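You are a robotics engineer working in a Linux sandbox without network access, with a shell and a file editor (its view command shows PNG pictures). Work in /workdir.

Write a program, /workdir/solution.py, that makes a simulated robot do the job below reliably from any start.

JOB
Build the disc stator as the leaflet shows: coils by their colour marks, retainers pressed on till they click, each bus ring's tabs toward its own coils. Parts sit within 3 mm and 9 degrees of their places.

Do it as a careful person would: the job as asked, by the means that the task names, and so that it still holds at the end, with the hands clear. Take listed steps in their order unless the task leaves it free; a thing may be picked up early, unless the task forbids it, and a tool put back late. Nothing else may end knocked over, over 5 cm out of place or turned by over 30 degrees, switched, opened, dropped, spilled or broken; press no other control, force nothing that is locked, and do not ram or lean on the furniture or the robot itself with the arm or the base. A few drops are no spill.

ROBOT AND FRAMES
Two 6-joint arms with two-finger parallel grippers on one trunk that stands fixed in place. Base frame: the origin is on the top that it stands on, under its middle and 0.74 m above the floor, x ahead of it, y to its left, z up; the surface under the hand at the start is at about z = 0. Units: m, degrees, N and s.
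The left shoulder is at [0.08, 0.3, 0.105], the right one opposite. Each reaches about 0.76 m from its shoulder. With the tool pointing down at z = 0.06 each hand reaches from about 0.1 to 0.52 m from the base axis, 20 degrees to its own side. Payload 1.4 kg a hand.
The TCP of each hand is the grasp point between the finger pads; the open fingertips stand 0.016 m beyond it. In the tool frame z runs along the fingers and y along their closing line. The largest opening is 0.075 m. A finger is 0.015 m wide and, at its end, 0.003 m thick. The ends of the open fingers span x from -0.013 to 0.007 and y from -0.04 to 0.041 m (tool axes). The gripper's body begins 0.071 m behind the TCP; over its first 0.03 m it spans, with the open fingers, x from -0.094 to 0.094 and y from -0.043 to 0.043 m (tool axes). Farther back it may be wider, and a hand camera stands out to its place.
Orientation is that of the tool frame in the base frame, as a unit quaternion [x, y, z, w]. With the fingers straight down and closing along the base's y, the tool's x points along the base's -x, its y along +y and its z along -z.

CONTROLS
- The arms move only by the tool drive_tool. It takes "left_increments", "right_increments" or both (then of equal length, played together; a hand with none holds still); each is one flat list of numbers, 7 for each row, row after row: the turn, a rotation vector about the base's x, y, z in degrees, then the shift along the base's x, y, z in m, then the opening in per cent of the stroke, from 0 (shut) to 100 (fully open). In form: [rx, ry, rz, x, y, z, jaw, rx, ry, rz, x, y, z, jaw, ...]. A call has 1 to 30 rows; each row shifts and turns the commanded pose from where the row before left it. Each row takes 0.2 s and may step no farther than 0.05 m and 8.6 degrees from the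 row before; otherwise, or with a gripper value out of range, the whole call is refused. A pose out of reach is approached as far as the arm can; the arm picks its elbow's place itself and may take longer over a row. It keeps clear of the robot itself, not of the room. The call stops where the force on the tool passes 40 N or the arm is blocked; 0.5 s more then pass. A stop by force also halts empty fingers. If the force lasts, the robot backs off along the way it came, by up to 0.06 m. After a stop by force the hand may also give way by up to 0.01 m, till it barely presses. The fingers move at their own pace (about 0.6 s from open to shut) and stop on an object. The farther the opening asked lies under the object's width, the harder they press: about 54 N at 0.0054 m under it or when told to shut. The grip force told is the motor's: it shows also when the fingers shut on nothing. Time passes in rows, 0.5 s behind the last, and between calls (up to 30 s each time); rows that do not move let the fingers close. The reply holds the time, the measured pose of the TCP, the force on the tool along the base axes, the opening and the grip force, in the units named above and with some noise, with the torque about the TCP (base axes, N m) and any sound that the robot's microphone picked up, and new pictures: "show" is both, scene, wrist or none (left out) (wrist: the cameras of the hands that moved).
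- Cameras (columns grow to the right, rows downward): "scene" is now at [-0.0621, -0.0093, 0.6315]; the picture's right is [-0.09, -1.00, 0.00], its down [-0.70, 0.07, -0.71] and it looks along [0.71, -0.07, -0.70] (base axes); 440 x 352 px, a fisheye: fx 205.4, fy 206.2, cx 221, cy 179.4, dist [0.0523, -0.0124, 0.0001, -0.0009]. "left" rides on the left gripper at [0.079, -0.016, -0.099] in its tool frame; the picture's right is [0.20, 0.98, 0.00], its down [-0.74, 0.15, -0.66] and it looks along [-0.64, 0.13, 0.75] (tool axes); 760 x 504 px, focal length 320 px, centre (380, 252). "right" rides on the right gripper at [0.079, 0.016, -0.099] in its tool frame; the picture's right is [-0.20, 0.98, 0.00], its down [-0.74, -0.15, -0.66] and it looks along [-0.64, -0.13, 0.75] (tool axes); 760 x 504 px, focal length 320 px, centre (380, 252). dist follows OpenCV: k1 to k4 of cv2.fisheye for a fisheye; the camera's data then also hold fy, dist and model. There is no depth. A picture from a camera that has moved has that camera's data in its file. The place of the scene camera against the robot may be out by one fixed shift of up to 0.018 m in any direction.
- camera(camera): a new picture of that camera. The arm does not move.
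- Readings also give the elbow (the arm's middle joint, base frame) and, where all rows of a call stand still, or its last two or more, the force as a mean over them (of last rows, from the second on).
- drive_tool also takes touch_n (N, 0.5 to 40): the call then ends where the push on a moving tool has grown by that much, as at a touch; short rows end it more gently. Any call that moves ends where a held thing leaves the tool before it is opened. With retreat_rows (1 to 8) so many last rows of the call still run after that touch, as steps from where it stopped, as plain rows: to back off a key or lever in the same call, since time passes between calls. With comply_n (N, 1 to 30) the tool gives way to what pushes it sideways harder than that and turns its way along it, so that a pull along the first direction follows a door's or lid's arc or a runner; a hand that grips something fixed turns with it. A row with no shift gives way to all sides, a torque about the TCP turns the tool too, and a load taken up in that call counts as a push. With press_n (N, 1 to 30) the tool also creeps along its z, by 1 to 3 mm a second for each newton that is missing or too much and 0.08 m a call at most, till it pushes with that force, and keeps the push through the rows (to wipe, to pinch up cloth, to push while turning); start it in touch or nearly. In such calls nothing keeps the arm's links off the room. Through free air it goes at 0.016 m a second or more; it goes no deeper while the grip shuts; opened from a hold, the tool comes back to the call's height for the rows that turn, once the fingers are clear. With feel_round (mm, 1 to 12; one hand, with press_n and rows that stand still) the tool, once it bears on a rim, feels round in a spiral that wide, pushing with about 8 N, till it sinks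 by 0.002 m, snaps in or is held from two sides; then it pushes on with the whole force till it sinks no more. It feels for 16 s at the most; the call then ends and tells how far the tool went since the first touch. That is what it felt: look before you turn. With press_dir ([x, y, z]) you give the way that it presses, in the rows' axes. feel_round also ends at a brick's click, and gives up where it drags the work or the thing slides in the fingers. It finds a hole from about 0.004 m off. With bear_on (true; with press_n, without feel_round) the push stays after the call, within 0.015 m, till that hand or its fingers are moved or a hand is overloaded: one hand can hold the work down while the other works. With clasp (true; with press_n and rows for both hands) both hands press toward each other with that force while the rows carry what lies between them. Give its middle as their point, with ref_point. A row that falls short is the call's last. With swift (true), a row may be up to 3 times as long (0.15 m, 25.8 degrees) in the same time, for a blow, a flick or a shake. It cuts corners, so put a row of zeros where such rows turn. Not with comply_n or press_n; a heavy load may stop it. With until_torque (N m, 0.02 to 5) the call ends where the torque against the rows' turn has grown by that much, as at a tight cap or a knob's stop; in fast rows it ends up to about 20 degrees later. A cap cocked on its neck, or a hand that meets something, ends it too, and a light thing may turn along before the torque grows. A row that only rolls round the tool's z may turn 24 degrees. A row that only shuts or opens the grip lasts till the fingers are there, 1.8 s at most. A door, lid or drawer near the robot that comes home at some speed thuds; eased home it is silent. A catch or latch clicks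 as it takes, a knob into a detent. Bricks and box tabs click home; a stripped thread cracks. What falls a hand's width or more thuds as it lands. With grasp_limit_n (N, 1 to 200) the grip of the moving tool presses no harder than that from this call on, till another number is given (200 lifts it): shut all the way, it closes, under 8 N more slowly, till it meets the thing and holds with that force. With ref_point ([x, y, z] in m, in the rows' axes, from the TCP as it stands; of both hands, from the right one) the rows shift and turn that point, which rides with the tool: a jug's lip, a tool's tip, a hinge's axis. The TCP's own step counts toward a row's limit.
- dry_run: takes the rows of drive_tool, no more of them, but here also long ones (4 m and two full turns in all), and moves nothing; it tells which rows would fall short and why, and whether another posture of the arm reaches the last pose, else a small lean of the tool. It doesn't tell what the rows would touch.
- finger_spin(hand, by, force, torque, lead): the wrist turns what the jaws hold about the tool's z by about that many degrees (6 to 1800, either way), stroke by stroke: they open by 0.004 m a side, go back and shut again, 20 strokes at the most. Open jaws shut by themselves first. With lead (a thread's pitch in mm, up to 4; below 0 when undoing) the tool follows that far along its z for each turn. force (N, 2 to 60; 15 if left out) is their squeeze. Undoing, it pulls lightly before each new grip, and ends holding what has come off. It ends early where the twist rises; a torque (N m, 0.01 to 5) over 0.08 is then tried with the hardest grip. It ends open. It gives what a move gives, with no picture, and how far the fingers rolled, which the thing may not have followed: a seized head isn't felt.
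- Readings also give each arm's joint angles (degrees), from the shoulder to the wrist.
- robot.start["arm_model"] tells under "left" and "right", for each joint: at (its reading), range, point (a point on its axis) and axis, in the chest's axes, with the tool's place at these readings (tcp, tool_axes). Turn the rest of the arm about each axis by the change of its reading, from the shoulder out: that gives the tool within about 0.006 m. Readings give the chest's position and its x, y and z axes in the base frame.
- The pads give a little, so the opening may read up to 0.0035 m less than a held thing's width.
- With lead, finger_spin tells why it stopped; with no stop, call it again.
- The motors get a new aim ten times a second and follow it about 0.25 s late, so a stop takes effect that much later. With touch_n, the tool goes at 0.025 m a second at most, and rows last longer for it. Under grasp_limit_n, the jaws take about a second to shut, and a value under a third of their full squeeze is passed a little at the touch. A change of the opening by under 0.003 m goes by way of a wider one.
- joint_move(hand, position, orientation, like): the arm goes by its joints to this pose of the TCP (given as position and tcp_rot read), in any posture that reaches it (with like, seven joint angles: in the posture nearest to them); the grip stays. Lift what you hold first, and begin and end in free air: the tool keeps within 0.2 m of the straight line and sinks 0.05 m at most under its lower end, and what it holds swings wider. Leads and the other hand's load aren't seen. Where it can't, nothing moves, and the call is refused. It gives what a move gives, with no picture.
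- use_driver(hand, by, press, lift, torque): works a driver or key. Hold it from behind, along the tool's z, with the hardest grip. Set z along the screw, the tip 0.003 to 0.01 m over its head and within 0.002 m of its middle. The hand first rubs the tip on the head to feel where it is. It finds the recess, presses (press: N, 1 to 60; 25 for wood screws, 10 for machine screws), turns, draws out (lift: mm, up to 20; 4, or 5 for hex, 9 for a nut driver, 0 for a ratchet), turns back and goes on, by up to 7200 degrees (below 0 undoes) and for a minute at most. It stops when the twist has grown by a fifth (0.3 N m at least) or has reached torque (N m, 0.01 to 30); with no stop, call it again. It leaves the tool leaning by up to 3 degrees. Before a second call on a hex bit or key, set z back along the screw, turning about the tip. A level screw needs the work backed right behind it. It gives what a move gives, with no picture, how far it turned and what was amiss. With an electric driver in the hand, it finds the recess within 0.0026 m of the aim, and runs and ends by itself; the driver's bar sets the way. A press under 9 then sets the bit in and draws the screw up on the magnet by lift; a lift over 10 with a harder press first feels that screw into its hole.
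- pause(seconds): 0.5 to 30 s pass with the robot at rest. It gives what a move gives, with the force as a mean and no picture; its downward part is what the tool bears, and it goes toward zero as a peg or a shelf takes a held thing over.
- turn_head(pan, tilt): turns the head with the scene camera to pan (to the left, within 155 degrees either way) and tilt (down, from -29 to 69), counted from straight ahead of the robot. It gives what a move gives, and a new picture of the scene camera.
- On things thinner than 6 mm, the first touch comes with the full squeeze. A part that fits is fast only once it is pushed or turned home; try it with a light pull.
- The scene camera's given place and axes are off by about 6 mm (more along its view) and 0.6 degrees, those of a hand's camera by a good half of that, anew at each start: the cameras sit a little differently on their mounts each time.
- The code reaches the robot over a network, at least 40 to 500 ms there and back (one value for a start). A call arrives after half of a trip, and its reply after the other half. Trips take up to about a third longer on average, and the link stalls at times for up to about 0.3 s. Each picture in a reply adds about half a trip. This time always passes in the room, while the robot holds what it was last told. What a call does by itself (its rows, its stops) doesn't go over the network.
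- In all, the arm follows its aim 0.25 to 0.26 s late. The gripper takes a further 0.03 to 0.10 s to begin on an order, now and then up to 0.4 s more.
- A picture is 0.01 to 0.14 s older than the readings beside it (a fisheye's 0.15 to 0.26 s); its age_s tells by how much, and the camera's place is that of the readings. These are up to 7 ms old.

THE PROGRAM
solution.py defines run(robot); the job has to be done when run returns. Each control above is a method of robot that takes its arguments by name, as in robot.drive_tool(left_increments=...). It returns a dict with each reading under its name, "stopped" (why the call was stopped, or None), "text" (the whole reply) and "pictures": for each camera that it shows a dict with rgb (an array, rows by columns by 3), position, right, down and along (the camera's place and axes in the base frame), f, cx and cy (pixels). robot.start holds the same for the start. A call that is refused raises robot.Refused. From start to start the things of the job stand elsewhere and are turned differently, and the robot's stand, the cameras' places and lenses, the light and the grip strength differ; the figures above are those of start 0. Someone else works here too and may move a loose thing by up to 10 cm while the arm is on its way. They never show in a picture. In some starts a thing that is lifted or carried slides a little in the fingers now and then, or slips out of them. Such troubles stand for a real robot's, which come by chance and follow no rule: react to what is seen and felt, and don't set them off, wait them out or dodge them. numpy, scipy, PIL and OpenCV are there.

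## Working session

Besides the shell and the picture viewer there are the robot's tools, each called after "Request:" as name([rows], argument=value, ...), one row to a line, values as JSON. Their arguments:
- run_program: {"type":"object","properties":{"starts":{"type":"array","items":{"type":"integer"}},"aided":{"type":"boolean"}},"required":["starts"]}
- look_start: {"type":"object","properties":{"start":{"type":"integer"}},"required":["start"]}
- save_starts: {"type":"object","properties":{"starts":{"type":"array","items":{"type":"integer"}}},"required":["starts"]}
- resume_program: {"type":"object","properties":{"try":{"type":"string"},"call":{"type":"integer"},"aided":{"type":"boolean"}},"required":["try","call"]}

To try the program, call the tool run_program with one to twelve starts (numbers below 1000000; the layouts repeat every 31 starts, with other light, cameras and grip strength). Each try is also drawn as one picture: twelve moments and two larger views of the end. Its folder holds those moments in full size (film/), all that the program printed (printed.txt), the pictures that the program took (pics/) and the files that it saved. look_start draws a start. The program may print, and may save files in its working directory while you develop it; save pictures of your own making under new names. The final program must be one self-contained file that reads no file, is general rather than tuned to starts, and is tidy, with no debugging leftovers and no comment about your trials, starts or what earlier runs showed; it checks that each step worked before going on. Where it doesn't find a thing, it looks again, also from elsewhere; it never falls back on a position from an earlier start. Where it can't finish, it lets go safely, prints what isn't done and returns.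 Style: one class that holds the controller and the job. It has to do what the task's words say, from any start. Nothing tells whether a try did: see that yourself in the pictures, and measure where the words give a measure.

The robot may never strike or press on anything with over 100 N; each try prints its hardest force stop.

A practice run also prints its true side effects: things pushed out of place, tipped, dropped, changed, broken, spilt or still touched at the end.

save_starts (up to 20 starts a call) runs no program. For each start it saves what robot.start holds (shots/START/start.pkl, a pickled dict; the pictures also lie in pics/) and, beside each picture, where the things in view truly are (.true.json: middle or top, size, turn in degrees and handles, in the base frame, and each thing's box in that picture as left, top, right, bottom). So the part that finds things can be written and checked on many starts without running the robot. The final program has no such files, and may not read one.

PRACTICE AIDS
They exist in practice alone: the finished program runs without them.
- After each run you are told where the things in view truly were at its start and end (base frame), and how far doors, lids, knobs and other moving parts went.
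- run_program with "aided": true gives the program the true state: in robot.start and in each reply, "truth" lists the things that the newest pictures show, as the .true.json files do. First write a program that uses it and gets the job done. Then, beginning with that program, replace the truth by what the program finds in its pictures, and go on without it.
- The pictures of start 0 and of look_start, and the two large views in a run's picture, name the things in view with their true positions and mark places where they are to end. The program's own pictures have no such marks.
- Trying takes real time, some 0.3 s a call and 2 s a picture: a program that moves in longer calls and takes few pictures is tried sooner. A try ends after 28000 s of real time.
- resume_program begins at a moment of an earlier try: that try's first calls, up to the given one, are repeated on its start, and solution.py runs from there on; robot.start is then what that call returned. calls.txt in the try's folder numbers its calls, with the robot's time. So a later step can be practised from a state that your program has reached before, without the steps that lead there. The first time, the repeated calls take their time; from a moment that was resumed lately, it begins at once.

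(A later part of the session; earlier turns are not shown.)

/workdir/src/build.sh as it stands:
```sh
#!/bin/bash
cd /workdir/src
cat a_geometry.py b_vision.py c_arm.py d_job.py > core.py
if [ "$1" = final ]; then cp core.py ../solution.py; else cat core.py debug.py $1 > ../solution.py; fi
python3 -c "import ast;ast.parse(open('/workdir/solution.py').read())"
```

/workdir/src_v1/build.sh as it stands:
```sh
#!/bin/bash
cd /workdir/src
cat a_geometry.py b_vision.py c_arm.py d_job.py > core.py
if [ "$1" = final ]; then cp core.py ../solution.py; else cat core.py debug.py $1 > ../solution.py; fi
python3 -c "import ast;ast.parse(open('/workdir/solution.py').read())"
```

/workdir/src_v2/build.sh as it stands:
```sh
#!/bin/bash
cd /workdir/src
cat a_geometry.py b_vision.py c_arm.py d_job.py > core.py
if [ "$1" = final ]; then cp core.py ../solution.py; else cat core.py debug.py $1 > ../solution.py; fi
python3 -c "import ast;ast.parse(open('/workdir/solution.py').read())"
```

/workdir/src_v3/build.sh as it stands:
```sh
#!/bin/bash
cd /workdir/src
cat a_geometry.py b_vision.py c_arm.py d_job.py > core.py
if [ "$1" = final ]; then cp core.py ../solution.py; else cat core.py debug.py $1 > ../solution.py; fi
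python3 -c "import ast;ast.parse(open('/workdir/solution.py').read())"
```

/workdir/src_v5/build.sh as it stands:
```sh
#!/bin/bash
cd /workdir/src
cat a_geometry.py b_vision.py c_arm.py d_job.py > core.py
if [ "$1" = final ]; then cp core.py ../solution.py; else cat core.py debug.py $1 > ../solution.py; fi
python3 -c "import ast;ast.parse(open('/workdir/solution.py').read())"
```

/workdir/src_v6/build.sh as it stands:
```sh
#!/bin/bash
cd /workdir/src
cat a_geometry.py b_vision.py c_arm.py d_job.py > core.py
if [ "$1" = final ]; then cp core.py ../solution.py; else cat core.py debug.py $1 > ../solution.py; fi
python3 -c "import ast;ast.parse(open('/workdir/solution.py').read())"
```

Request:
run_program(starts=[100,101,102,103,104,105,106,107,108,109,110,111])

```text
start 100: the program ran to its end; ended at 764 s after 577 calls; force stops 0; side effects: none; picture: runs/030_start100/film.png
truly, at the start (base frame, m): red coil middle [0.362, 0.365, 0.016], turned 157.0 degrees; yellow coil middle [0.197, 0.341, 0.016], turned -24.0 degrees; blue coil middle [0.229, 0.555, 0.016], turned -32.0 degrees; blue coil middle [0.455, 0.373, 0.016], turned -41.0 degrees; red coil middle [0.532, 0.433, 0.016], turned -91.0 degrees; yellow coil middle [0.312, 0.448, 0.016], turned -98.0 degrees; red bus ring middle [0.401, -0.163, 0.004], turned -64.0 degrees; yellow bus ring middle [0.457, -0.3, 0.004], turned -162.0 degrees; blue bus ring middle [0.111, -0.173, 0.004], turned -58.0 degrees; coil retainer middle [0.22, 0.033, 0.006], turned 116.0 degrees; coil retainer middle [0.166, -0.088, 0.006], turned -97.0 degrees; coil retainer middle [0.441, 0.061, 0.006], turned 175.0 degrees; coil retainer middle [0.296, -0.013, 0.006], turned 147.0 degrees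; coil retainer middle [0.348, 0.034, 0.006], turned -169.0 degrees; coil retainer middle [0.387, -0.079, 0.006], turned -122.0 degrees; stator yoke middle [0.32, 0.18, 0.034], turned -90.0 degrees
truly, at the end (base frame, m): red coil middle [0.32, 0.231, 0.026], turned 90.0 degrees; yellow coil middle [0.276, 0.205, 0.026], turned 150.0 degrees; blue coil middle [0.276, 0.154, 0.026], turned -151.0 degrees; blue coil middle [0.364, 0.205, 0.026], turned 30.0 degrees; red coil middle [0.321, 0.129, 0.026], turned -90.0 degrees; yellow coil middle [0.365, 0.155, 0.026], turned -30.0 degrees; red bus ring middle [0.32, 0.18, 0.041], turned 90.0 degrees; yellow bus ring middle [0.32, 0.18, 0.049], turned -30.0 degrees; blue bus ring middle [0.32, 0.18, 0.057], turned -150.0 degrees; coil retainer middle [0.32, 0.231, 0.04], turned -65.0 degrees; coil retainer middle [0.32, 0.129, 0.04], turned -97.0 degrees; coil retainer middle [0.364, 0.155, 0.04], turned 90.0 degrees; coil retainer middle [0.276, 0.155, 0.04], turned 89.0 degrees; coil retainer middle [0.276, 0.206, 0.04], turned -116.0 degrees; coil retainer middle [0.364, 0.206, 0.04], turned -149.0 degrees; stator yoke middle [0.32, 0.18, 0.034], turned -90.0 degrees
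Fitted a red coil.
Fitted a red coil.
Fitted a yellow coil.
Fitted a yellow coil.
Fitted a blue coil.
Fitted a blue coil.
Fitted a retainer.
Fitted a retainer.
Fitted a retainer.
Fitted a retainer.
Fitted a retainer.
Fitted a retainer.
Fitted a red bus ring.
Fitted a yellow bus ring.
Fitted a blue bus ring.
The stator is built.

start 101: the program ran to its end; ended at 776 s after 510 calls; force stops 0; side effects: none; picture: runs/030_start101/film.png
truly, at the start (base frame, m): red coil middle [0.237, 0.219, 0.016], turned -15.0 degrees; yellow coil middle [0.304, 0.252, 0.016], turned -5.0 degrees; blue coil middle [0.215, 0.296, 0.016], turned 176.0 degrees; blue coil middle [0.42, 0.231, 0.016], turned 135.0 degrees; red coil middle [0.38, 0.371, 0.016], turned -167.0 degrees; yellow coil middle [0.48, 0.507, 0.016], turned -162.0 degrees; red bus ring middle [0.463, -0.217, 0.004], turned 112.0 degrees; yellow bus ring middle [0.371, -0.386, 0.004], turned 10.0 degrees; blue bus ring middle [0.25, -0.25, 0.004], turned 49.0 degrees; coil retainer middle [0.254, -0.088, 0.006], turned 159.0 degrees; coil retainer middle [0.222, -0.151, 0.006], turned -87.0 degrees; coil retainer middle [0.311, -0.052, 0.006], turned -61.0 degrees; coil retainer middle [0.309, -0.175, 0.006], turned -161.0 degrees; coil retainer middle [0.464, 0.087, 0.006], turned -96.0 degrees; coil retainer middle [0.444, -0.062, 0.006], turned -110.0 degrees; stator yoke middle [0.32, 0.08, 0.034], turned -90.0 degrees
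truly, at the end (base frame, m): red coil middle [0.321, 0.131, 0.026], turned 90.0 degrees; yellow coil middle [0.276, 0.106, 0.026], turned 150.0 degrees; blue coil middle [0.364, 0.106, 0.026], turned 30.0 degrees; blue coil middle [0.276, 0.054, 0.026], turned -150.0 degrees; red coil middle [0.321, 0.029, 0.026], turned -90.0 degrees; yellow coil middle [0.364, 0.055, 0.026], turned -29.0 degrees; blue bus ring middle [0.32, 0.08, 0.057], turned 30.0 degrees; coil retainer middle [0.276, 0.106, 0.04], turned 128.0 degrees; coil retainer middle [0.32, 0.029, 0.04], turned 2.0 degrees; coil retainer middle [0.32, 0.131, 0.04], turned -158.0 degrees; coil retainer middle [0.364, 0.055, 0.04], turned -118.0 degrees; coil retainer middle [0.276, 0.055, 0.04], turned -151.0 degrees; coil retainer middle [0.364, 0.106, 0.04], turned 131.0 degrees; stator yoke middle [0.32, 0.08, 0.034], turned -90.0 degrees
Fitted a red coil.
Fitted a red coil.
Planning afresh for a yellow coil: it is no longer as it lay.
Fitted a yellow coil.
Fitted a yellow coil.
Fitted a blue coil.
Fitted a blue coil.
Fitted a retainer.
Fitted a retainer.
Fitted a retainer.
Fitted a retainer.
Fitted a retainer.
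Planning afresh for a retainer: the hand cannot bring it onto that seat as it is held.
Fitted a retainer.
Fitted a red bus ring.
Fitted a yellow bus ring.
Fitted a blue bus ring.
The stator is built.

start 102: the program ran to its end; ended at 766 s after 568 calls; force stops 0; side effects: none; picture: runs/030_start102/film.png
truly, at the start (base frame, m): red coil middle [0.286, 0.25, 0.016], turned 31.0 degrees; yellow coil middle [0.185, 0.368, 0.016], turned -7.0 degrees; blue coil middle [0.317, 0.385, 0.016], turned 39.0 degrees; blue coil middle [0.418, 0.262, 0.016], turned 161.0 degrees; red coil middle [0.396, 0.349, 0.016], turned 45.0 degrees; yellow coil middle [0.388, 0.427, 0.016], turned -11.0 degrees; red bus ring middle [0.477, -0.233, 0.004], turned 154.0 degrees; yellow bus ring middle [0.175, -0.307, 0.004], turned -136.0 degrees; blue bus ring middle [0.278, -0.228, 0.004], turned -170.0 degrees; coil retainer middle [0.229, -0.053, 0.006], turned 141.0 degrees; coil retainer middle [0.117, -0.076, 0.006], turned -40.0 degrees; coil retainer middle [0.382, -0.099, 0.006], turned -178.0 degrees; coil retainer middle [0.324, -0.133, 0.006], turned 175.0 degrees; coil retainer middle [0.432, -0.069, 0.006], turned 81.0 degrees; coil retainer middle [0.428, -0.125, 0.006], turned -179.0 degrees; stator yoke middle [0.32, 0.08, 0.034], turned -90.0 degrees
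truly, at the end (base frame, m): red coil middle [0.32, 0.131, 0.026], turned 90.0 degrees; yellow coil middle [0.276, 0.105, 0.026], turned 150.0 degrees; blue coil middle [0.365, 0.105, 0.026], turned 30.0 degrees; blue coil middle [0.276, 0.055, 0.026], turned -150.0 degrees; red coil middle [0.321, 0.029, 0.026], turned -90.0 degrees; yellow coil middle [0.364, 0.055, 0.026], turned -30.0 degrees; red bus ring middle [0.32, 0.08, 0.041], turned -90.0 degrees; yellow bus ring middle [0.32, 0.08, 0.049], turned 150.0 degrees; blue bus ring middle [0.32, 0.08, 0.057], turned -150.0 degrees; coil retainer middle [0.276, 0.054, 0.04], turned -156.0 degrees; coil retainer middle [0.276, 0.105, 0.04], turned -104.0 degrees; coil retainer middle [0.32, 0.131, 0.04], turned 29.0 degrees; coil retainer middle [0.364, 0.054, 0.04], turned 115.0 degrees; coil retainer middle [0.32, 0.029, 0.04], turned 81.0 degrees; coil retainer middle [0.364, 0.105, 0.04], turned -105.0 degrees; stator yoke middle [0.32, 0.08, 0.034], turned -90.0 degrees
Fitted a red coil.
Planning afresh for a red coil: it slipped out of the fingers.
Fitted a red coil.
Fitted a yellow coil.
Fitted a yellow coil.
Fitted a blue coil.
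Planning afresh for a blue coil: it slipped out of the fingers.
Fitted a blue coil.
Fitted a retainer.
Fitted a retainer.
Fitted a retainer.
Fitted a retainer.
Fitted a retainer.
Planning afresh for a retainer: the hand cannot bring it onto that seat as it is held.
Fitted a retainer.
Fitted a red bus ring.
Planning afresh for a yellow bus ring: the arm was held up on its way.
Fitted a yellow bus ring.
Fitted a blue bus ring.
The stator is built.

start 103: the program ran to its end; ended at 890 s after 592 calls; force stops 0; side effects: none; picture: runs/030_start103/film.png
truly, at the start (base frame, m): red coil middle [0.265, 0.265, 0.016], turned 37.0 degrees; yellow coil middle [0.319, 0.361, 0.016], turned -116.0 degrees; blue coil middle [0.129, 0.415, 0.016], turned -170.0 degrees; blue coil middle [0.429, 0.216, 0.016], turned -125.0 degrees; red coil middle [0.416, 0.328, 0.016], turned 174.0 degrees; yellow coil middle [0.386, 0.449, 0.016], turned 77.0 degrees; red bus ring middle [0.506, -0.272, 0.004], turned 48.0 degrees; yellow bus ring middle [0.345, -0.41, 0.004], turned -100.0 degrees; blue bus ring middle [0.285, -0.238, 0.004], turned -127.0 degrees; coil retainer middle [0.252, -0.058, 0.006], turned 65.0 degrees; coil retainer middle [0.186, -0.068, 0.006], turned -175.0 degrees; coil retainer middle [0.383, -0.052, 0.006], turned -11.0 degrees; coil retainer middle [0.237, -0.108, 0.006], turned 93.0 degrees; coil retainer middle [0.463, 0.072, 0.006], turned -18.0 degrees; coil retainer middle [0.377, -0.168, 0.006], turned -46.0 degrees; leaflet middle [0.607, 0.142, 0.133], turned -90.0 degrees
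truly, at the end (base frame, m): red coil middle [0.32, 0.131, 0.026], turned 90.0 degrees; yellow coil middle [0.275, 0.106, 0.026], turned 150.0 degrees; blue coil middle [0.365, 0.106, 0.026], turned 30.0 degrees; blue coil middle [0.276, 0.054, 0.026], turned -150.0 degrees; red coil middle [0.321, 0.029, 0.026], turned -90.0 degrees; yellow coil middle [0.364, 0.054, 0.026], turned -30.0 degrees; red bus ring middle [0.32, 0.08, 0.041], turned 90.0 degrees; blue bus ring middle [0.32, 0.08, 0.057], turned -150.0 degrees; coil retainer middle [0.276, 0.105, 0.04], turned 124.0 degrees; coil retainer middle [0.32, 0.131, 0.04], turned -9.0 degrees; coil retainer middle [0.364, 0.054, 0.04], turned -106.0 degrees; coil retainer middle [0.276, 0.054, 0.04], turned 8.0 degrees; coil retainer middle [0.32, 0.029, 0.04], turned 9.0 degrees; coil retainer middle [0.364, 0.105, 0.04], turned -135.0 degrees; stator yoke middle [0.32, 0.08, 0.034], turned -90.0 degrees
Fitted a red coil.
Fitted a red coil.
Planning afresh for a yellow coil: it is no longer as it lay.
Fitted a yellow coil.
Fitted a yellow coil.
Fitted a blue coil.
Fitted a blue coil.
Fitted a retainer.
Fitted a retainer.
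Fitted a retainer.
Fitted a retainer.
Fitted a retainer.
Fitted a retainer.
Fitted a red bus ring.
Fitted a yellow bus ring.
Fitted a blue bus ring.
The stator is built.

start 104: the program ran to its end; ended at 671 s after 488 calls; force stops 0; side effects: none; picture: runs/030_start104/film.png
truly, at the start (base frame, m): red coil middle [0.231, 0.291, 0.016], turned -23.0 degrees; yellow coil middle [0.297, 0.355, 0.016], turned 16.0 degrees; blue coil middle [0.173, 0.46, 0.016], turned 72.0 degrees; blue coil middle [0.349, 0.279, 0.016], turned -75.0 degrees; red coil middle [0.391, 0.35, 0.016], turned 93.0 degrees; yellow coil middle [0.486, 0.44, 0.016], turned -147.0 degrees; red bus ring middle [0.447, -0.301, 0.004], turned -175.0 degrees; yellow bus ring middle [0.228, -0.364, 0.004], turned -47.0 degrees; blue bus ring middle [0.114, -0.149, 0.004], turned 10.0 degrees; coil retainer middle [0.238, -0.018, 0.006], turned 177.0 degrees; coil retainer middle [0.228, -0.091, 0.006], turned 133.0 degrees; coil retainer middle [0.32, -0.074, 0.006], turned 62.0 degrees; coil retainer middle [0.425, -0.127, 0.006], turned 35.0 degrees; coil retainer middle [0.424, -0.064, 0.006], turned 167.0 degrees; coil retainer middle [0.478, -0.11, 0.006], turned -76.0 degrees; leaflet middle [0.601, 0.162, 0.133], turned -86.0 degrees
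truly, at the end (base frame, m): red coil middle [0.271, 0.079, 0.026], turned -90.0 degrees; yellow coil middle [0.226, 0.156, 0.026], turned 150.0 degrees; blue coil middle [0.314, 0.155, 0.026], turned 30.0 degrees; blue coil middle [0.226, 0.104, 0.026], turned -150.0 degrees; red coil middle [0.271, 0.181, 0.026], turned 90.0 degrees; yellow coil middle [0.314, 0.104, 0.026], turned -30.0 degrees; red bus ring middle [0.27, 0.13, 0.041], turned -91.0 degrees; yellow bus ring middle [0.27, 0.13, 0.049], turned -30.0 degrees; blue bus ring middle [0.27, 0.13, 0.057], turned -149.0 degrees; coil retainer middle [0.27, 0.181, 0.04], turned -175.0 degrees; coil retainer middle [0.226, 0.155, 0.04], turned 79.0 degrees; coil retainer middle [0.226, 0.104, 0.04], turned 38.0 degrees; coil retainer middle [0.314, 0.155, 0.04], turned -18.0 degrees; coil retainer middle [0.27, 0.079, 0.04], turned 153.0 degrees; coil retainer middle [0.314, 0.104, 0.04], turned -66.0 degrees; stator yoke middle [0.27, 0.13, 0.034], turned -90.0 degrees
Planning afresh for a red coil: it is no longer as it lay.
Fitted a red coil.
Fitted a red coil.
Fitted a yellow coil.
Fitted a yellow coil.
Fitted a blue coil.
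Fitted a blue coil.
Fitted a retainer.
Fitted a retainer.
Fitted a retainer.
Fitted a retainer.
Fitted a retainer.
Planning afresh for a retainer: it is no longer as it lay.
Fitted a retainer.
Fitted a red bus ring.
Fitted a yellow bus ring.
Fitted a blue bus ring.
The stator is built.

start 105: the program ran to its end; ended at 994 s after 591 calls; force stops 0; side effects: none; picture: runs/030_start105/film.png
truly, at the start (base frame, m): red coil middle [0.154, 0.195, 0.016], turned 20.0 degrees; yellow coil middle [0.342, 0.285, 0.016], turned 85.0 degrees; blue coil middle [0.334, 0.519, 0.016], turned -140.0 degrees; blue coil middle [0.449, 0.322, 0.016], turned 0.0 degrees; red coil middle [0.385, 0.414, 0.016], turned 145.0 degrees; yellow coil middle [0.446, 0.502, 0.016], turned 6.0 degrees; red bus ring middle [0.616, -0.147, 0.004], turned 116.0 degrees; yellow bus ring middle [0.436, -0.247, 0.004], turned -173.0 degrees; blue bus ring middle [0.245, -0.223, 0.004], turned -18.0 degrees; coil retainer middle [0.169, 0.066, 0.006], turned 67.0 degrees; coil retainer middle [0.264, -0.147, 0.006], turned -153.0 degrees; coil retainer middle [0.455, 0.108, 0.006], turned -43.0 degrees; coil retainer middle [0.299, -0.068, 0.006], turned 88.0 degrees; coil retainer middle [0.383, -0.033, 0.006], turned 49.0 degrees; coil retainer middle [0.438, -0.147, 0.006], turned 5.0 degrees; stator yoke middle [0.32, 0.13, 0.034], turned -90.0 degrees
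truly, at the end (base frame, m): red coil middle [0.321, 0.079, 0.026], turned -90.0 degrees; yellow coil middle [0.276, 0.156, 0.026], turned 150.0 degrees; blue coil middle [0.364, 0.155, 0.026], turned 30.0 degrees; blue coil middle [0.277, 0.104, 0.026], turned -150.0 degrees; red coil middle [0.321, 0.181, 0.026], turned 90.0 degrees; yellow coil middle [0.364, 0.104, 0.026], turned -30.0 degrees; red bus ring middle [0.32, 0.13, 0.041], turned -90.0 degrees; yellow bus ring middle [0.32, 0.13, 0.049], turned -30.0 degrees; blue bus ring middle [0.32, 0.13, 0.057], turned 30.0 degrees; coil retainer middle [0.32, 0.181, 0.04], turned -115.0 degrees; coil retainer middle [0.364, 0.104, 0.04], turned -119.0 degrees; coil retainer middle [0.276, 0.104, 0.04], turned -74.0 degrees; coil retainer middle [0.276, 0.155, 0.04], turned -147.0 degrees; coil retainer middle [0.32, 0.079, 0.04], turned -102.0 degrees; coil retainer middle [0.364, 0.155, 0.04], turned 121.0 degrees; stator yoke middle [0.32, 0.13, 0.034], turned -90.0 degrees
Fitted a red coil.
Fitted a red coil.
Fitted a yellow coil.
Fitted a yellow coil.
Fitted a blue coil.
Fitted a blue coil.
Fitted a retainer.
Fitted a retainer.
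Fitted a retainer.
Fitted a retainer.
Fitted a retainer.
Planning afresh for a retainer: the hand cannot bring it onto that seat as it is held.
Fitted a retainer.
Fitted a red bus ring.
Fitted a yellow bus ring.
Fitted a blue bus ring.
The stator is built.

start 106: the program ran to its end; ended at 714 s after 533 calls; force stops 0; side effects: none; picture: runs/030_start106/film.png
truly, at the start (base frame, m): red coil middle [0.359, 0.441, 0.016], turned 136.0 degrees; yellow coil middle [0.139, 0.447, 0.016], turned 30.0 degrees; blue coil middle [0.374, 0.669, 0.016], turned -99.0 degrees; blue coil middle [0.473, 0.46, 0.016], turned 151.0 degrees; red coil middle [0.303, 0.532, 0.016], turned 176.0 degrees; yellow coil middle [0.562, 0.652, 0.016], turned -89.0 degrees; red bus ring middle [0.424, -0.06, 0.004], turned -139.0 degrees; yellow bus ring middle [0.479, -0.194, 0.004], turned 42.0 degrees; blue bus ring middle [0.276, -0.047, 0.004], turned 117.0 degrees; coil retainer middle [0.256, 0.154, 0.006], turned -117.0 degrees; coil retainer middle [0.272, 0.082, 0.006], turned 143.0 degrees; coil retainer middle [0.362, 0.101, 0.006], turned -160.0 degrees; coil retainer middle [0.339, 0.051, 0.006], turned 79.0 degrees; coil retainer middle [0.425, 0.126, 0.006], turned -151.0 degrees; coil retainer middle [0.443, 0.069, 0.006], turned -154.0 degrees; stator yoke middle [0.32, 0.28, 0.034], turned -90.0 degrees
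truly, at the end (base frame, m): red coil middle [0.321, 0.33, 0.026], turned 90.0 degrees; yellow coil middle [0.364, 0.255, 0.026], turned -30.0 degrees; blue coil middle [0.277, 0.254, 0.026], turned -150.0 degrees; blue coil middle [0.364, 0.305, 0.026], turned 30.0 degrees; red coil middle [0.321, 0.229, 0.026], turned -90.0 degrees; yellow coil middle [0.276, 0.305, 0.026], turned 150.0 degrees; red bus ring middle [0.32, 0.28, 0.041], turned 90.0 degrees; yellow bus ring middle [0.32, 0.28, 0.049], turned 150.0 degrees; blue bus ring middle [0.32, 0.28, 0.057], turned -150.0 degrees; coil retainer middle [0.32, 0.331, 0.04], turned 65.0 degrees; coil retainer middle [0.32, 0.229, 0.04], turned 141.0 degrees; coil retainer middle [0.276, 0.305, 0.04], turned -103.0 degrees; coil retainer middle [0.276, 0.254, 0.04], turned -161.0 degrees; coil retainer middle [0.364, 0.254, 0.04], turned -90.0 degrees; coil retainer middle [0.364, 0.305, 0.04], turned -33.0 degrees; stator yoke middle [0.32, 0.28, 0.034], turned -90.0 degrees
Fitted a red coil.
Fitted a red coil.
Fitted a yellow coil.
Planning afresh for a yellow coil: it is no longer as it lay.
Fitted a yellow coil.
Fitted a blue coil.
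Fitted a blue coil.
Fitted a retainer.
Fitted a retainer.
Fitted a retainer.
Fitted a retainer.
Fitted a retainer.
Fitted a retainer.
Planning afresh for a red bus ring: the arm was held up on its way.
Fitted a red bus ring.
Fitted a yellow bus ring.
Fitted a blue bus ring.
The stator is built.

start 107: the program ran to its end; ended at 617 s after 480 calls; force stops 0; side effects: none; picture: runs/030_start107/film.png
truly, at the start (base frame, m): red coil middle [0.298, 0.229, 0.016], turned -46.0 degrees; yellow coil middle [0.522, 0.117, 0.016], turned -11.0 degrees; blue coil middle [0.188, 0.266, 0.016], turned 33.0 degrees; blue coil middle [0.442, 0.254, 0.016], turned 105.0 degrees; red coil middle [0.42, 0.315, 0.016], turned 79.0 degrees; yellow coil middle [0.33, 0.442, 0.016], turned -110.0 degrees; red bus ring middle [0.433, -0.249, 0.004], turned 158.0 degrees; yellow bus ring middle [0.442, -0.332, 0.004], turned 20.0 degrees; blue bus ring middle [0.337, -0.215, 0.004], turned -120.0 degrees; coil retainer middle [0.162, 0.006, 0.006], turned -64.0 degrees; coil retainer middle [0.262, -0.133, 0.006], turned 169.0 degrees; coil retainer middle [0.353, -0.047, 0.006], turned -15.0 degrees; coil retainer middle [0.408, -0.128, 0.006], turned 35.0 degrees; coil retainer middle [0.419, -0.066, 0.006], turned 59.0 degrees; coil retainer middle [0.483, -0.124, 0.006], turned -107.0 degrees; stator yoke middle [0.32, 0.08, 0.034], turned -90.0 degrees
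truly, at the end (base frame, m): red coil middle [0.321, 0.029, 0.026], turned -90.0 degrees; yellow coil middle [0.365, 0.055, 0.026], turned -30.0 degrees; blue coil middle [0.276, 0.054, 0.026], turned -150.0 degrees; blue coil middle [0.365, 0.105, 0.026], turned 30.0 degrees; red coil middle [0.321, 0.131, 0.026], turned 90.0 degrees; yellow coil middle [0.276, 0.106, 0.026], turned 150.0 degrees; red bus ring middle [0.32, 0.08, 0.041], turned -90.0 degrees; yellow bus ring middle [0.32, 0.08, 0.049], turned -30.0 degrees; blue bus ring middle [0.32, 0.08, 0.057], turned -150.0 degrees; coil retainer middle [0.32, 0.131, 0.04], turned -67.0 degrees; coil retainer middle [0.276, 0.054, 0.04], turned 118.0 degrees; coil retainer middle [0.276, 0.105, 0.04], turned 110.0 degrees; coil retainer middle [0.32, 0.029, 0.04], turned 85.0 degrees; coil retainer middle [0.364, 0.054, 0.04], turned 90.0 degrees; stator yoke middle [0.32, 0.08, 0.034], turned -90.0 degrees
Planning afresh for a red coil: it is no longer as it lay.
Fitted a red coil.
Fitted a red coil.
Fitted a yellow coil.
Fitted a yellow coil.
Fitted a blue coil.
Fitted a blue coil.
Fitted a retainer.
Fitted a retainer.
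Fitted a retainer.
Fitted a retainer.
Fitted a retainer.
Fitted a retainer.
Fitted a red bus ring.
Fitted a yellow bus ring.
Fitted a blue bus ring.
The stator is built.

start 108: the program ran to its end; ended at 882 s after 520 calls; force stops 0; side effects: none; picture: runs/030_start108/film.png
truly, at the start (base frame, m): red coil middle [0.227, 0.252, 0.016], turned -57.0 degrees; yellow coil middle [0.371, 0.328, 0.016], turned -112.0 degrees; blue coil middle [0.47, 0.169, 0.016], turned 120.0 degrees; red coil middle [0.415, 0.253, 0.016], turned 149.0 degrees; yellow coil middle [0.328, 0.41, 0.016], turned 65.0 degrees; red bus ring middle [0.409, -0.234, 0.004], turned 58.0 degrees; yellow bus ring middle [0.346, -0.353, 0.004], turned 175.0 degrees; blue bus ring middle [0.152, -0.212, 0.004], turned 112.0 degrees; coil retainer middle [0.197, -0.091, 0.006], turned -8.0 degrees; coil retainer middle [0.221, -0.151, 0.006], turned -70.0 degrees; coil retainer middle [0.248, -0.087, 0.006], turned -174.0 degrees; coil retainer middle [0.461, -0.023, 0.006], turned 169.0 degrees; coil retainer middle [0.42, -0.141, 0.006], turned -70.0 degrees; coil retainer middle [0.505, -0.188, 0.006], turned 8.0 degrees; stator yoke middle [0.32, 0.08, 0.034], turned -90.0 degrees; leaflet middle [0.647, 0.2, 0.133], turned -84.0 degrees
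truly, at the end (base frame, m): red coil middle [0.321, 0.029, 0.026], turned -90.0 degrees; yellow coil middle [0.365, 0.054, 0.026], turned -30.0 degrees; blue coil middle [0.364, 0.105, 0.026], turned 30.0 degrees; blue coil middle [0.276, 0.054, 0.026], turned -150.0 degrees; red coil middle [0.321, 0.131, 0.026], turned 90.0 degrees; yellow coil middle [0.276, 0.106, 0.026], turned 150.0 degrees; red bus ring middle [0.32, 0.08, 0.041], turned 90.0 degrees; yellow bus ring middle [0.32, 0.08, 0.049], turned 150.0 degrees; blue bus ring middle [0.32, 0.08, 0.057], turned -150.0 degrees; coil retainer middle [0.32, 0.131, 0.04], turned -100.0 degrees; coil retainer middle [0.276, 0.054, 0.04], turned 17.0 degrees; coil retainer middle [0.276, 0.105, 0.04], turned 122.0 degrees; coil retainer middle [0.32, 0.029, 0.04], turned 146.0 degrees; coil retainer middle [0.364, 0.054, 0.04], turned -10.0 degrees; coil retainer middle [0.364, 0.105, 0.04], turned 82.0 degrees; stator yoke middle [0.32, 0.08, 0.034], turned -90.0 degrees
Fitted a red coil.
Fitted a red coil.
Fitted a yellow coil.
Fitted a yellow coil.
Fitted a blue coil.
Fitted a blue coil.
Fitted a retainer.
Fitted a retainer.
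Fitted a retainer.
Fitted a retainer.
Fitted a retainer.
Fitted a retainer.
Fitted a red bus ring.
Fitted a yellow bus ring.
Planning afresh for a blue bus ring: the arm was held up on its way.
Planning afresh for a blue bus ring: it slipped out of the fingers.
Fitted a blue bus ring.
The stator is built.

start 109: the program ran to its end; ended at 770 s after 564 calls; force stops 0; side effects: none; picture: runs/030_start109/film.png
truly, at the start (base frame, m): red coil middle [0.301, 0.41, 0.016], turned 167.0 degrees; yellow coil middle [0.367, 0.483, 0.016], turned -26.0 degrees; blue coil middle [0.27, 0.529, 0.016], turned -159.0 degrees; blue coil middle [0.383, 0.399, 0.016], turned 102.0 degrees; red coil middle [0.454, 0.359, 0.016], turned 180.0 degrees; yellow coil middle [0.46, 0.52, 0.016], turned -124.0 degrees; red bus ring middle [0.425, -0.225, 0.004], turned 20.0 degrees; yellow bus ring middle [0.458, -0.327, 0.004], turned -57.0 degrees; blue bus ring middle [0.295, -0.171, 0.004], turned 26.0 degrees; coil retainer middle [0.116, 0.061, 0.006], turned 7.0 degrees; coil retainer middle [0.168, -0.008, 0.006], turned -5.0 degrees; coil retainer middle [0.316, 0.034, 0.006], turned -35.0 degrees; coil retainer middle [0.224, 0.003, 0.006], turned 3.0 degrees; coil retainer middle [0.386, -0.038, 0.006], turned 171.0 degrees; coil retainer middle [0.45, -0.017, 0.006], turned 115.0 degrees; stator yoke middle [0.32, 0.18, 0.034], turned -90.0 degrees
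truly, at the end (base frame, m): red coil middle [0.321, 0.231, 0.026], turned 90.0 degrees; yellow coil middle [0.276, 0.205, 0.026], turned 150.0 degrees; blue coil middle [0.364, 0.205, 0.026], turned 30.0 degrees; blue coil middle [0.276, 0.154, 0.026], turned -150.0 degrees; red coil middle [0.32, 0.129, 0.026], turned -90.0 degrees; yellow coil middle [0.364, 0.155, 0.026], turned -30.0 degrees; red bus ring middle [0.32, 0.18, 0.041], turned 90.0 degrees; yellow bus ring middle [0.32, 0.18, 0.049], turned 150.0 degrees; blue bus ring middle [0.32, 0.18, 0.057], turned -150.0 degrees; coil retainer middle [0.32, 0.231, 0.04], turned 155.0 degrees; coil retainer middle [0.276, 0.206, 0.04], turned 53.0 degrees; coil retainer middle [0.32, 0.129, 0.04], turned -27.0 degrees; coil retainer middle [0.276, 0.155, 0.04], turned -58.0 degrees; coil retainer middle [0.364, 0.155, 0.04], turned -67.0 degrees; coil retainer middle [0.364, 0.206, 0.04], turned -135.0 degrees; stator yoke middle [0.32, 0.18, 0.034], turned -90.0 degrees
Fitted a red coil.
Fitted a red coil.
Fitted a yellow coil.
Fitted a yellow coil.
Fitted a blue coil.
Fitted a blue coil.
Fitted a retainer.
Fitted a retainer.
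Fitted a retainer.
Fitted a retainer.
Fitted a retainer.
Planning afresh for a retainer: it slipped out of the fingers.
Fitted a retainer.
Fitted a red bus ring.
Fitted a yellow bus ring.
Fitted a blue bus ring.
The stator is built.

start 110: the program ran to its end; ended at 721 s after 566 calls; force stops 0; side effects: none; picture: runs/030_start110/film.png
truly, at the start (base frame, m): red coil middle [0.227, 0.355, 0.016], turned 96.0 degrees; yellow coil middle [0.048, 0.461, 0.016], turned -62.0 degrees; blue coil middle [0.383, 0.391, 0.016], turned -127.0 degrees; red coil middle [0.479, 0.374, 0.016], turned -76.0 degrees; yellow coil middle [0.458, 0.527, 0.016], turned 78.0 degrees; red bus ring middle [0.502, -0.165, 0.004], turned -140.0 degrees; yellow bus ring middle [0.181, -0.312, 0.004], turned -136.0 degrees; blue bus ring middle [0.132, -0.17, 0.004], turned -35.0 degrees; coil retainer middle [0.184, -0.012, 0.006], turned -117.0 degrees; coil retainer middle [0.088, -0.069, 0.006], turned 106.0 degrees; coil retainer middle [0.361, -0.017, 0.006], turned -154.0 degrees; coil retainer middle [0.348, -0.081, 0.006], turned -5.0 degrees; coil retainer middle [0.276, -0.074, 0.006], turned -25.0 degrees; coil retainer middle [0.416, 0.002, 0.006], turned 178.0 degrees; stator yoke middle [0.27, 0.13, 0.034], turned -90.0 degrees; leaflet middle [0.587, 0.117, 0.133], turned -86.0 degrees
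truly, at the end (base frame, m): red coil middle [0.27, 0.181, 0.026], turned 90.0 degrees; yellow coil middle [0.226, 0.155, 0.026], turned 150.0 degrees; blue coil middle [0.314, 0.155, 0.026], turned 29.0 degrees; blue coil middle [0.226, 0.105, 0.026], turned -150.0 degrees; red coil middle [0.271, 0.079, 0.026], turned -90.0 degrees; yellow coil middle [0.314, 0.104, 0.026], turned -30.0 degrees; red bus ring middle [0.27, 0.13, 0.041], turned -90.0 degrees; yellow bus ring middle [0.27, 0.13, 0.049], turned 150.0 degrees; blue bus ring middle [0.27, 0.13, 0.057], turned 30.0 degrees; coil retainer middle [0.27, 0.181, 0.04], turned -118.0 degrees; coil retainer middle [0.314, 0.155, 0.04], turned 111.0 degrees; coil retainer middle [0.226, 0.104, 0.04], turned 168.0 degrees; coil retainer middle [0.314, 0.104, 0.04], turned -98.0 degrees; coil retainer middle [0.226, 0.155, 0.04], turned -88.0 degrees; coil retainer middle [0.27, 0.079, 0.04], turned 17.0 degrees; stator yoke middle [0.27, 0.13, 0.034], turned -90.0 degrees
Fitted a red coil.
Fitted a red coil.
Fitted a yellow coil.
Planning afresh for a yellow coil: it is no longer as it lay.
Planning afresh for a yellow coil: it does not go onto its seat.
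Fitted a yellow coil.
Fitted a blue coil.
Fitted a blue coil.
Fitted a retainer.
Fitted a retainer.
Fitted a retainer.
Fitted a retainer.
Fitted a retainer.
Fitted a retainer.
Fitted a red bus ring.
Planning afresh for a yellow bus ring: the arm was held up on its way.
Fitted a yellow bus ring.
Fitted a blue bus ring.
The stator is built.

start 111: the program ran to its end; ended at 700 s after 489 calls; force stops 0; side effects: none; picture: runs/030_start111/film.png
truly, at the start (base frame, m): red coil middle [0.287, 0.238, 0.016], turned -156.0 degrees; yellow coil middle [0.315, 0.327, 0.016], turned -66.0 degrees; blue coil middle [0.444, 0.187, 0.016], turned 30.0 degrees; red coil middle [0.474, 0.345, 0.016], turned 136.0 degrees; yellow coil middle [0.301, 0.475, 0.016], turned 31.0 degrees; red bus ring middle [0.41, -0.247, 0.004], turned 21.0 degrees; yellow bus ring middle [0.375, -0.39, 0.004], turned -9.0 degrees; blue bus ring middle [0.251, -0.246, 0.004], turned 37.0 degrees; coil retainer middle [0.171, -0.046, 0.006], turned 30.0 degrees; coil retainer middle [0.157, -0.117, 0.006], turned 156.0 degrees; coil retainer middle [0.356, -0.073, 0.006], turned 126.0 degrees; coil retainer middle [0.287, -0.072, 0.006], turned -171.0 degrees; coil retainer middle [0.451, -0.044, 0.006], turned 45.0 degrees; coil retainer middle [0.411, -0.129, 0.006], turned -39.0 degrees; stator yoke middle [0.27, 0.08, 0.034], turned -90.0 degrees; leaflet middle [0.6, 0.083, 0.133], turned -92.0 degrees
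truly, at the end (base frame, m): red coil middle [0.27, 0.029, 0.026], turned -90.0 degrees; yellow coil middle [0.226, 0.105, 0.026], turned 150.0 degrees; blue coil middle [0.315, 0.106, 0.026], turned 30.0 degrees; blue coil middle [0.226, 0.054, 0.026], turned -150.0 degrees; red coil middle [0.271, 0.131, 0.026], turned 90.0 degrees; yellow coil middle [0.314, 0.054, 0.026], turned -30.0 degrees; yellow bus ring middle [0.27, 0.08, 0.049], turned -30.0 degrees; blue bus ring middle [0.27, 0.08, 0.057], turned 30.0 degrees; coil retainer middle [0.226, 0.054, 0.04], turned 91.0 degrees; coil retainer middle [0.226, 0.105, 0.04], turned 157.0 degrees; coil retainer middle [0.27, 0.131, 0.04], turned 114.0 degrees; coil retainer middle [0.314, 0.054, 0.04], turned -151.0 degrees; coil retainer middle [0.27, 0.029, 0.04], turned 31.0 degrees; coil retainer middle [0.314, 0.105, 0.04], turned 49.0 degrees; stator yoke middle [0.27, 0.08, 0.034], turned -90.0 degrees
Planning afresh for a red coil: it is no longer as it lay.
Fitted a red coil.
Fitted a red coil.
Fitted a yellow coil.
Fitted a yellow coil.
Fitted a blue coil.
Fitted a blue coil.
Fitted a retainer.
Fitted a retainer.
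Fitted a retainer.
Fitted a retainer.
Fitted a retainer.
Fitted a retainer.
Fitted a red bus ring.
Fitted a yellow bus ring.
Fitted a blue bus ring.
The stator is built.
```

```bash
cd /workdir; ls runs/030_start102 | head; head -5 runs/030_start102/calls.txt; for s in 102 106 108 110; do echo == $s; tail -90 runs/030_start$s/calls.txt | cut -c1-200 | grep -v "camera\|dry_run" | head -0; done; wc -l runs/030_start102/calls.txt; tail -75 runs/030_start102/calls.txt | cut -c1-220
```

```text
calls.txt
film
film.png
pics
printed.txt
solution.py
1 2.3 s drive_tool
2 4.6 s drive_tool
3 5.9 s turn_head
4 7.5 s dry_run
5 10.9 s drive_tool
== 102
== 106
== 108
== 110
568 runs/030_start102/calls.txt
494 671.0 s dry_run
495 671.1 s dry_run
496 674.1 s drive_tool
497 674.2 s camera
498 675.5 s drive_tool
499 677.5 s drive_tool
500 677.6 s camera
501 679.1 s drive_tool
502 681.1 s drive_tool
503 681.2 s camera
504 681.9 s dry_run
505 682.5 s dry_run
506 682.9 s dry_run
507 687.6 s drive_tool
508 687.6 s camera
509 691.4 s drive_tool
510 694.2 s drive_tool
511 695.4 s drive_tool
512 697.4 s drive_tool
513 698.8 s drive_tool
514 698.8 s camera
515 699.1 s dry_run
516 699.2 s dry_run
517 703.4 s drive_tool
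518 703.5 s dry_run
519 707.5 s drive_tool
520 707.5 s camera
521 708.9 s drive_tool
522 711.0 s drive_tool
523 711.0 s camera
524 712.8 s drive_tool
525 712.9 s camera
526 714.4 s drive_tool
527 716.4 s drive_tool
528 716.5 s camera
529 718.7 s drive_tool
530 718.8 s camera
531 721.0 s drive_tool
532 721.0 s camera
533 723.0 s drive_tool
534 723.0 s camera
535 726.1 s drive_tool
536 726.2 s camera
537 727.5 s drive_tool
538 729.3 s drive_tool
539 729.4 s camera
540 732.7 s drive_tool
541 732.8 s dry_run
542 732.9 s dry_run
543 733.0 s dry_run
544 733.1 s dry_run
545 736.0 s drive_tool
546 736.1 s camera
547 737.6 s drive_tool
548 739.7 s drive_tool
549 739.7 s camera
550 741.2 s drive_tool
551 743.2 s drive_tool
552 743.3 s camera
553 746.6 s drive_tool
554 746.6 s camera
555 748.9 s drive_tool
556 749.0 s camera
557 751.1 s drive_tool
558 751.2 s camera
559 753.3 s drive_tool
560 753.4 s camera
561 755.1 s drive_tool
562 755.2 s camera
563 757.7 s drive_tool
564 757.8 s camera
565 759.3 s drive_tool
566 760.9 s drive_tool
567 760.9 s camera
568 765.7 s drive_tool
```

```bash
cd /workdir/src; ./build.sh
```

```text
(no output)
```

Request:
run_program(starts=[102,106,108,110], aided=true)

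```text
start 102: the program ran to its end; ended at 830 s after 647 calls; force stops 0; side effects: none; picture: runs/031_start102/film.png
truly, at the start (base frame, m): red coil middle [0.286, 0.25, 0.016], turned 31.0 degrees; yellow coil middle [0.185, 0.368, 0.016], turned -7.0 degrees; blue coil middle [0.317, 0.385, 0.016], turned 39.0 degrees; blue coil middle [0.418, 0.262, 0.016], turned 161.0 degrees; red coil middle [0.396, 0.349, 0.016], turned 45.0 degrees; yellow coil middle [0.388, 0.427, 0.016], turned -11.0 degrees; red bus ring middle [0.477, -0.233, 0.004], turned 154.0 degrees; yellow bus ring middle [0.175, -0.307, 0.004], turned -136.0 degrees; blue bus ring middle [0.278, -0.228, 0.004], turned -170.0 degrees; coil retainer middle [0.229, -0.053, 0.006], turned 141.0 degrees; coil retainer middle [0.117, -0.076, 0.006], turned -40.0 degrees; coil retainer middle [0.382, -0.099, 0.006], turned -178.0 degrees; coil retainer middle [0.324, -0.133, 0.006], turned 175.0 degrees; coil retainer middle [0.432, -0.069, 0.006], turned 81.0 degrees; coil retainer middle [0.428, -0.125, 0.006], turned -179.0 degrees; stator yoke middle [0.32, 0.08, 0.034], turned -90.0 degrees
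truly, at the end (base frame, m): red coil middle [0.32, 0.131, 0.026], turned 91.0 degrees; yellow coil middle [0.276, 0.106, 0.026], turned 150.0 degrees; blue coil middle [0.364, 0.105, 0.026], turned 30.0 degrees; blue coil middle [0.276, 0.055, 0.026], turned -150.0 degrees; red coil middle [0.321, 0.03, 0.026], turned -90.0 degrees; yellow coil middle [0.364, 0.055, 0.026], turned -30.0 degrees; red bus ring middle [0.32, 0.08, 0.041], turned -90.0 degrees; yellow bus ring middle [0.32, 0.08, 0.049], turned 150.0 degrees; blue bus ring middle [0.32, 0.08, 0.057], turned -149.0 degrees; coil retainer middle [0.276, 0.106, 0.04], turned 143.0 degrees; coil retainer middle [0.364, 0.106, 0.04], turned 83.0 degrees; coil retainer middle [0.364, 0.055, 0.04], turned -162.0 degrees; coil retainer middle [0.276, 0.055, 0.04], turned 119.0 degrees; coil retainer middle [0.32, 0.029, 0.04], turned 147.0 degrees; coil retainer middle [0.32, 0.131, 0.04], turned -49.0 degrees; stator yoke middle [0.32, 0.08, 0.034], turned -90.0 degrees
#90 Planning afresh for a red coil: it slipped out of the fingers.
#138 Planning afresh for a red coil: it slipped out of the fingers.
#194 Planning afresh for a yellow coil: it slipped out of the fingers.
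#251 Planning afresh for a blue coil: it slipped out of the fingers.
#299 Planning afresh for a retainer: it is no longer as it lay.
#538 Planning afresh for a red bus ring: it slipped out of the fingers.
#647 The stator is built.
#647 cpu 73 real 656

start 106: the program ran to its end; ended at 706 s after 520 calls; force stops 0; side effects: none; picture: runs/031_start106/film.png
truly, at the start (base frame, m): red coil middle [0.359, 0.441, 0.016], turned 136.0 degrees; yellow coil middle [0.139, 0.447, 0.016], turned 30.0 degrees; blue coil middle [0.374, 0.669, 0.016], turned -99.0 degrees; blue coil middle [0.473, 0.46, 0.016], turned 151.0 degrees; red coil middle [0.303, 0.532, 0.016], turned 176.0 degrees; yellow coil middle [0.562, 0.652, 0.016], turned -89.0 degrees; red bus ring middle [0.424, -0.06, 0.004], turned -139.0 degrees; yellow bus ring middle [0.479, -0.194, 0.004], turned 42.0 degrees; blue bus ring middle [0.276, -0.047, 0.004], turned 117.0 degrees; coil retainer middle [0.256, 0.154, 0.006], turned -117.0 degrees; coil retainer middle [0.272, 0.082, 0.006], turned 143.0 degrees; coil retainer middle [0.362, 0.101, 0.006], turned -160.0 degrees; coil retainer middle [0.339, 0.051, 0.006], turned 79.0 degrees; coil retainer middle [0.425, 0.126, 0.006], turned -151.0 degrees; coil retainer middle [0.443, 0.069, 0.006], turned -154.0 degrees; stator yoke middle [0.32, 0.28, 0.034], turned -90.0 degrees
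truly, at the end (base frame, m): red coil middle [0.321, 0.331, 0.026], turned 90.0 degrees; yellow coil middle [0.364, 0.255, 0.026], turned -30.0 degrees; blue coil middle [0.276, 0.254, 0.026], turned -150.0 degrees; blue coil middle [0.364, 0.305, 0.026], turned 30.0 degrees; red coil middle [0.321, 0.229, 0.026], turned -90.0 degrees; yellow coil middle [0.276, 0.305, 0.026], turned 150.0 degrees; red bus ring middle [0.32, 0.28, 0.041], turned 90.0 degrees; yellow bus ring middle [0.32, 0.28, 0.049], turned 150.0 degrees; blue bus ring middle [0.32, 0.28, 0.057], turned -150.0 degrees; coil retainer middle [0.32, 0.331, 0.04], turned 67.0 degrees; coil retainer middle [0.276, 0.305, 0.04], turned -169.0 degrees; coil retainer middle [0.276, 0.254, 0.04], turned -29.0 degrees; coil retainer middle [0.32, 0.229, 0.04], turned 79.0 degrees; coil retainer middle [0.364, 0.254, 0.04], turned -88.0 degrees; coil retainer middle [0.364, 0.305, 0.04], turned -34.0 degrees; stator yoke middle [0.32, 0.28, 0.034], turned -90.0 degrees
#422 Planning afresh for a red bus ring: the arm was held up on its way.
#520 The stator is built.
#520 cpu 58 real 557

start 108: the program ran to its end; ended at 927 s after 545 calls; force stops 0; side effects: none; picture: runs/031_start108/film.png
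truly, at the start (base frame, m): red coil middle [0.227, 0.252, 0.016], turned -57.0 degrees; yellow coil middle [0.371, 0.328, 0.016], turned -112.0 degrees; blue coil middle [0.47, 0.169, 0.016], turned 120.0 degrees; red coil middle [0.415, 0.253, 0.016], turned 149.0 degrees; yellow coil middle [0.328, 0.41, 0.016], turned 65.0 degrees; red bus ring middle [0.409, -0.234, 0.004], turned 58.0 degrees; yellow bus ring middle [0.346, -0.353, 0.004], turned 175.0 degrees; blue bus ring middle [0.152, -0.212, 0.004], turned 112.0 degrees; coil retainer middle [0.197, -0.091, 0.006], turned -8.0 degrees; coil retainer middle [0.221, -0.151, 0.006], turned -70.0 degrees; coil retainer middle [0.248, -0.087, 0.006], turned -174.0 degrees; coil retainer middle [0.461, -0.023, 0.006], turned 169.0 degrees; coil retainer middle [0.42, -0.141, 0.006], turned -70.0 degrees; coil retainer middle [0.505, -0.188, 0.006], turned 8.0 degrees; stator yoke middle [0.32, 0.08, 0.034], turned -90.0 degrees; leaflet middle [0.647, 0.2, 0.133], turned -84.0 degrees
truly, at the end (base frame, m): red coil middle [0.321, 0.029, 0.026], turned -90.0 degrees; yellow coil middle [0.364, 0.055, 0.026], turned -30.0 degrees; blue coil middle [0.364, 0.105, 0.026], turned 30.0 degrees; blue coil middle [0.277, 0.054, 0.026], turned -150.0 degrees; red coil middle [0.32, 0.131, 0.026], turned 90.0 degrees; yellow coil middle [0.275, 0.106, 0.026], turned 150.0 degrees; red bus ring middle [0.32, 0.08, 0.041], turned 90.0 degrees; yellow bus ring middle [0.32, 0.08, 0.049], turned 150.0 degrees; blue bus ring middle [0.32, 0.08, 0.057], turned 31.0 degrees; coil retainer middle [0.32, 0.131, 0.04], turned -99.0 degrees; coil retainer middle [0.276, 0.054, 0.04], turned -125.0 degrees; coil retainer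 middle [0.276, 0.105, 0.04], turned 124.0 degrees; coil retainer middle [0.32, 0.029, 0.04], turned 161.0 degrees; coil retainer middle [0.364, 0.054, 0.04], turned 172.0 degrees; coil retainer middle [0.364, 0.105, 0.04], turned -59.0 degrees; stator yoke middle [0.32, 0.08, 0.034], turned -90.0 degrees
#76 Planning afresh for a red coil: it is no longer as it lay.
#420 Planning afresh for a retainer: the hand cannot bring it onto that seat as it is held.
#511 Planning afresh for a blue bus ring: the arm was held up on its way.
#535 Planning afresh for a blue bus ring: it is not made out in the fingers.
#545 The stator is built.
#545 cpu 53 real 662

start 110: the program ran to its end; ended at 764 s after 580 calls; force stops 0; side effects: none; picture: runs/031_start110/film.png
truly, at the start (base frame, m): red coil middle [0.227, 0.355, 0.016], turned 96.0 degrees; yellow coil middle [0.048, 0.461, 0.016], turned -62.0 degrees; blue coil middle [0.383, 0.391, 0.016], turned -127.0 degrees; red coil middle [0.479, 0.374, 0.016], turned -76.0 degrees; yellow coil middle [0.458, 0.527, 0.016], turned 78.0 degrees; red bus ring middle [0.502, -0.165, 0.004], turned -140.0 degrees; yellow bus ring middle [0.181, -0.312, 0.004], turned -136.0 degrees; blue bus ring middle [0.132, -0.17, 0.004], turned -35.0 degrees; coil retainer middle [0.184, -0.012, 0.006], turned -117.0 degrees; coil retainer middle [0.088, -0.069, 0.006], turned 106.0 degrees; coil retainer middle [0.361, -0.017, 0.006], turned -154.0 degrees; coil retainer middle [0.348, -0.081, 0.006], turned -5.0 degrees; coil retainer middle [0.276, -0.074, 0.006], turned -25.0 degrees; coil retainer middle [0.416, 0.002, 0.006], turned 178.0 degrees; stator yoke middle [0.27, 0.13, 0.034], turned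 -90.0 degrees; leaflet middle [0.587, 0.117, 0.133], turned -86.0 degrees
truly, at the end (base frame, m): red coil middle [0.27, 0.181, 0.026], turned 90.0 degrees; yellow coil middle [0.314, 0.105, 0.026], turned -30.0 degrees; blue coil middle [0.315, 0.155, 0.026], turned 30.0 degrees; blue coil middle [0.226, 0.105, 0.026], turned -150.0 degrees; red coil middle [0.271, 0.079, 0.026], turned -90.0 degrees; yellow coil middle [0.225, 0.156, 0.026], turned 150.0 degrees; red bus ring middle [0.27, 0.13, 0.041], turned 90.0 degrees; yellow bus ring middle [0.27, 0.13, 0.049], turned 150.0 degrees; blue bus ring middle [0.27, 0.13, 0.057], turned 30.0 degrees; coil retainer middle [0.27, 0.181, 0.04], turned 120.0 degrees; coil retainer middle [0.27, 0.079, 0.04], turned 99.0 degrees; coil retainer middle [0.226, 0.104, 0.04], turned 170.0 degrees; coil retainer middle [0.314, 0.155, 0.04], turned 71.0 degrees; coil retainer middle [0.226, 0.155, 0.04], turned -104.0 degrees; coil retainer middle [0.314, 0.104, 0.04], turned 87.0 degrees; stator yoke middle [0.27, 0.13, 0.034], turned -90.0 degrees
#121 Planning afresh for a yellow coil: the arm was held up on its way.
#261 Planning afresh for a retainer: it slipped out of the fingers.
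#340 Planning afresh for a retainer: it is no longer as it lay.
#455 Planning afresh for a red bus ring: it slipped out of the fingers.
#580 The stator is built.
#580 cpu 54 real 592
```

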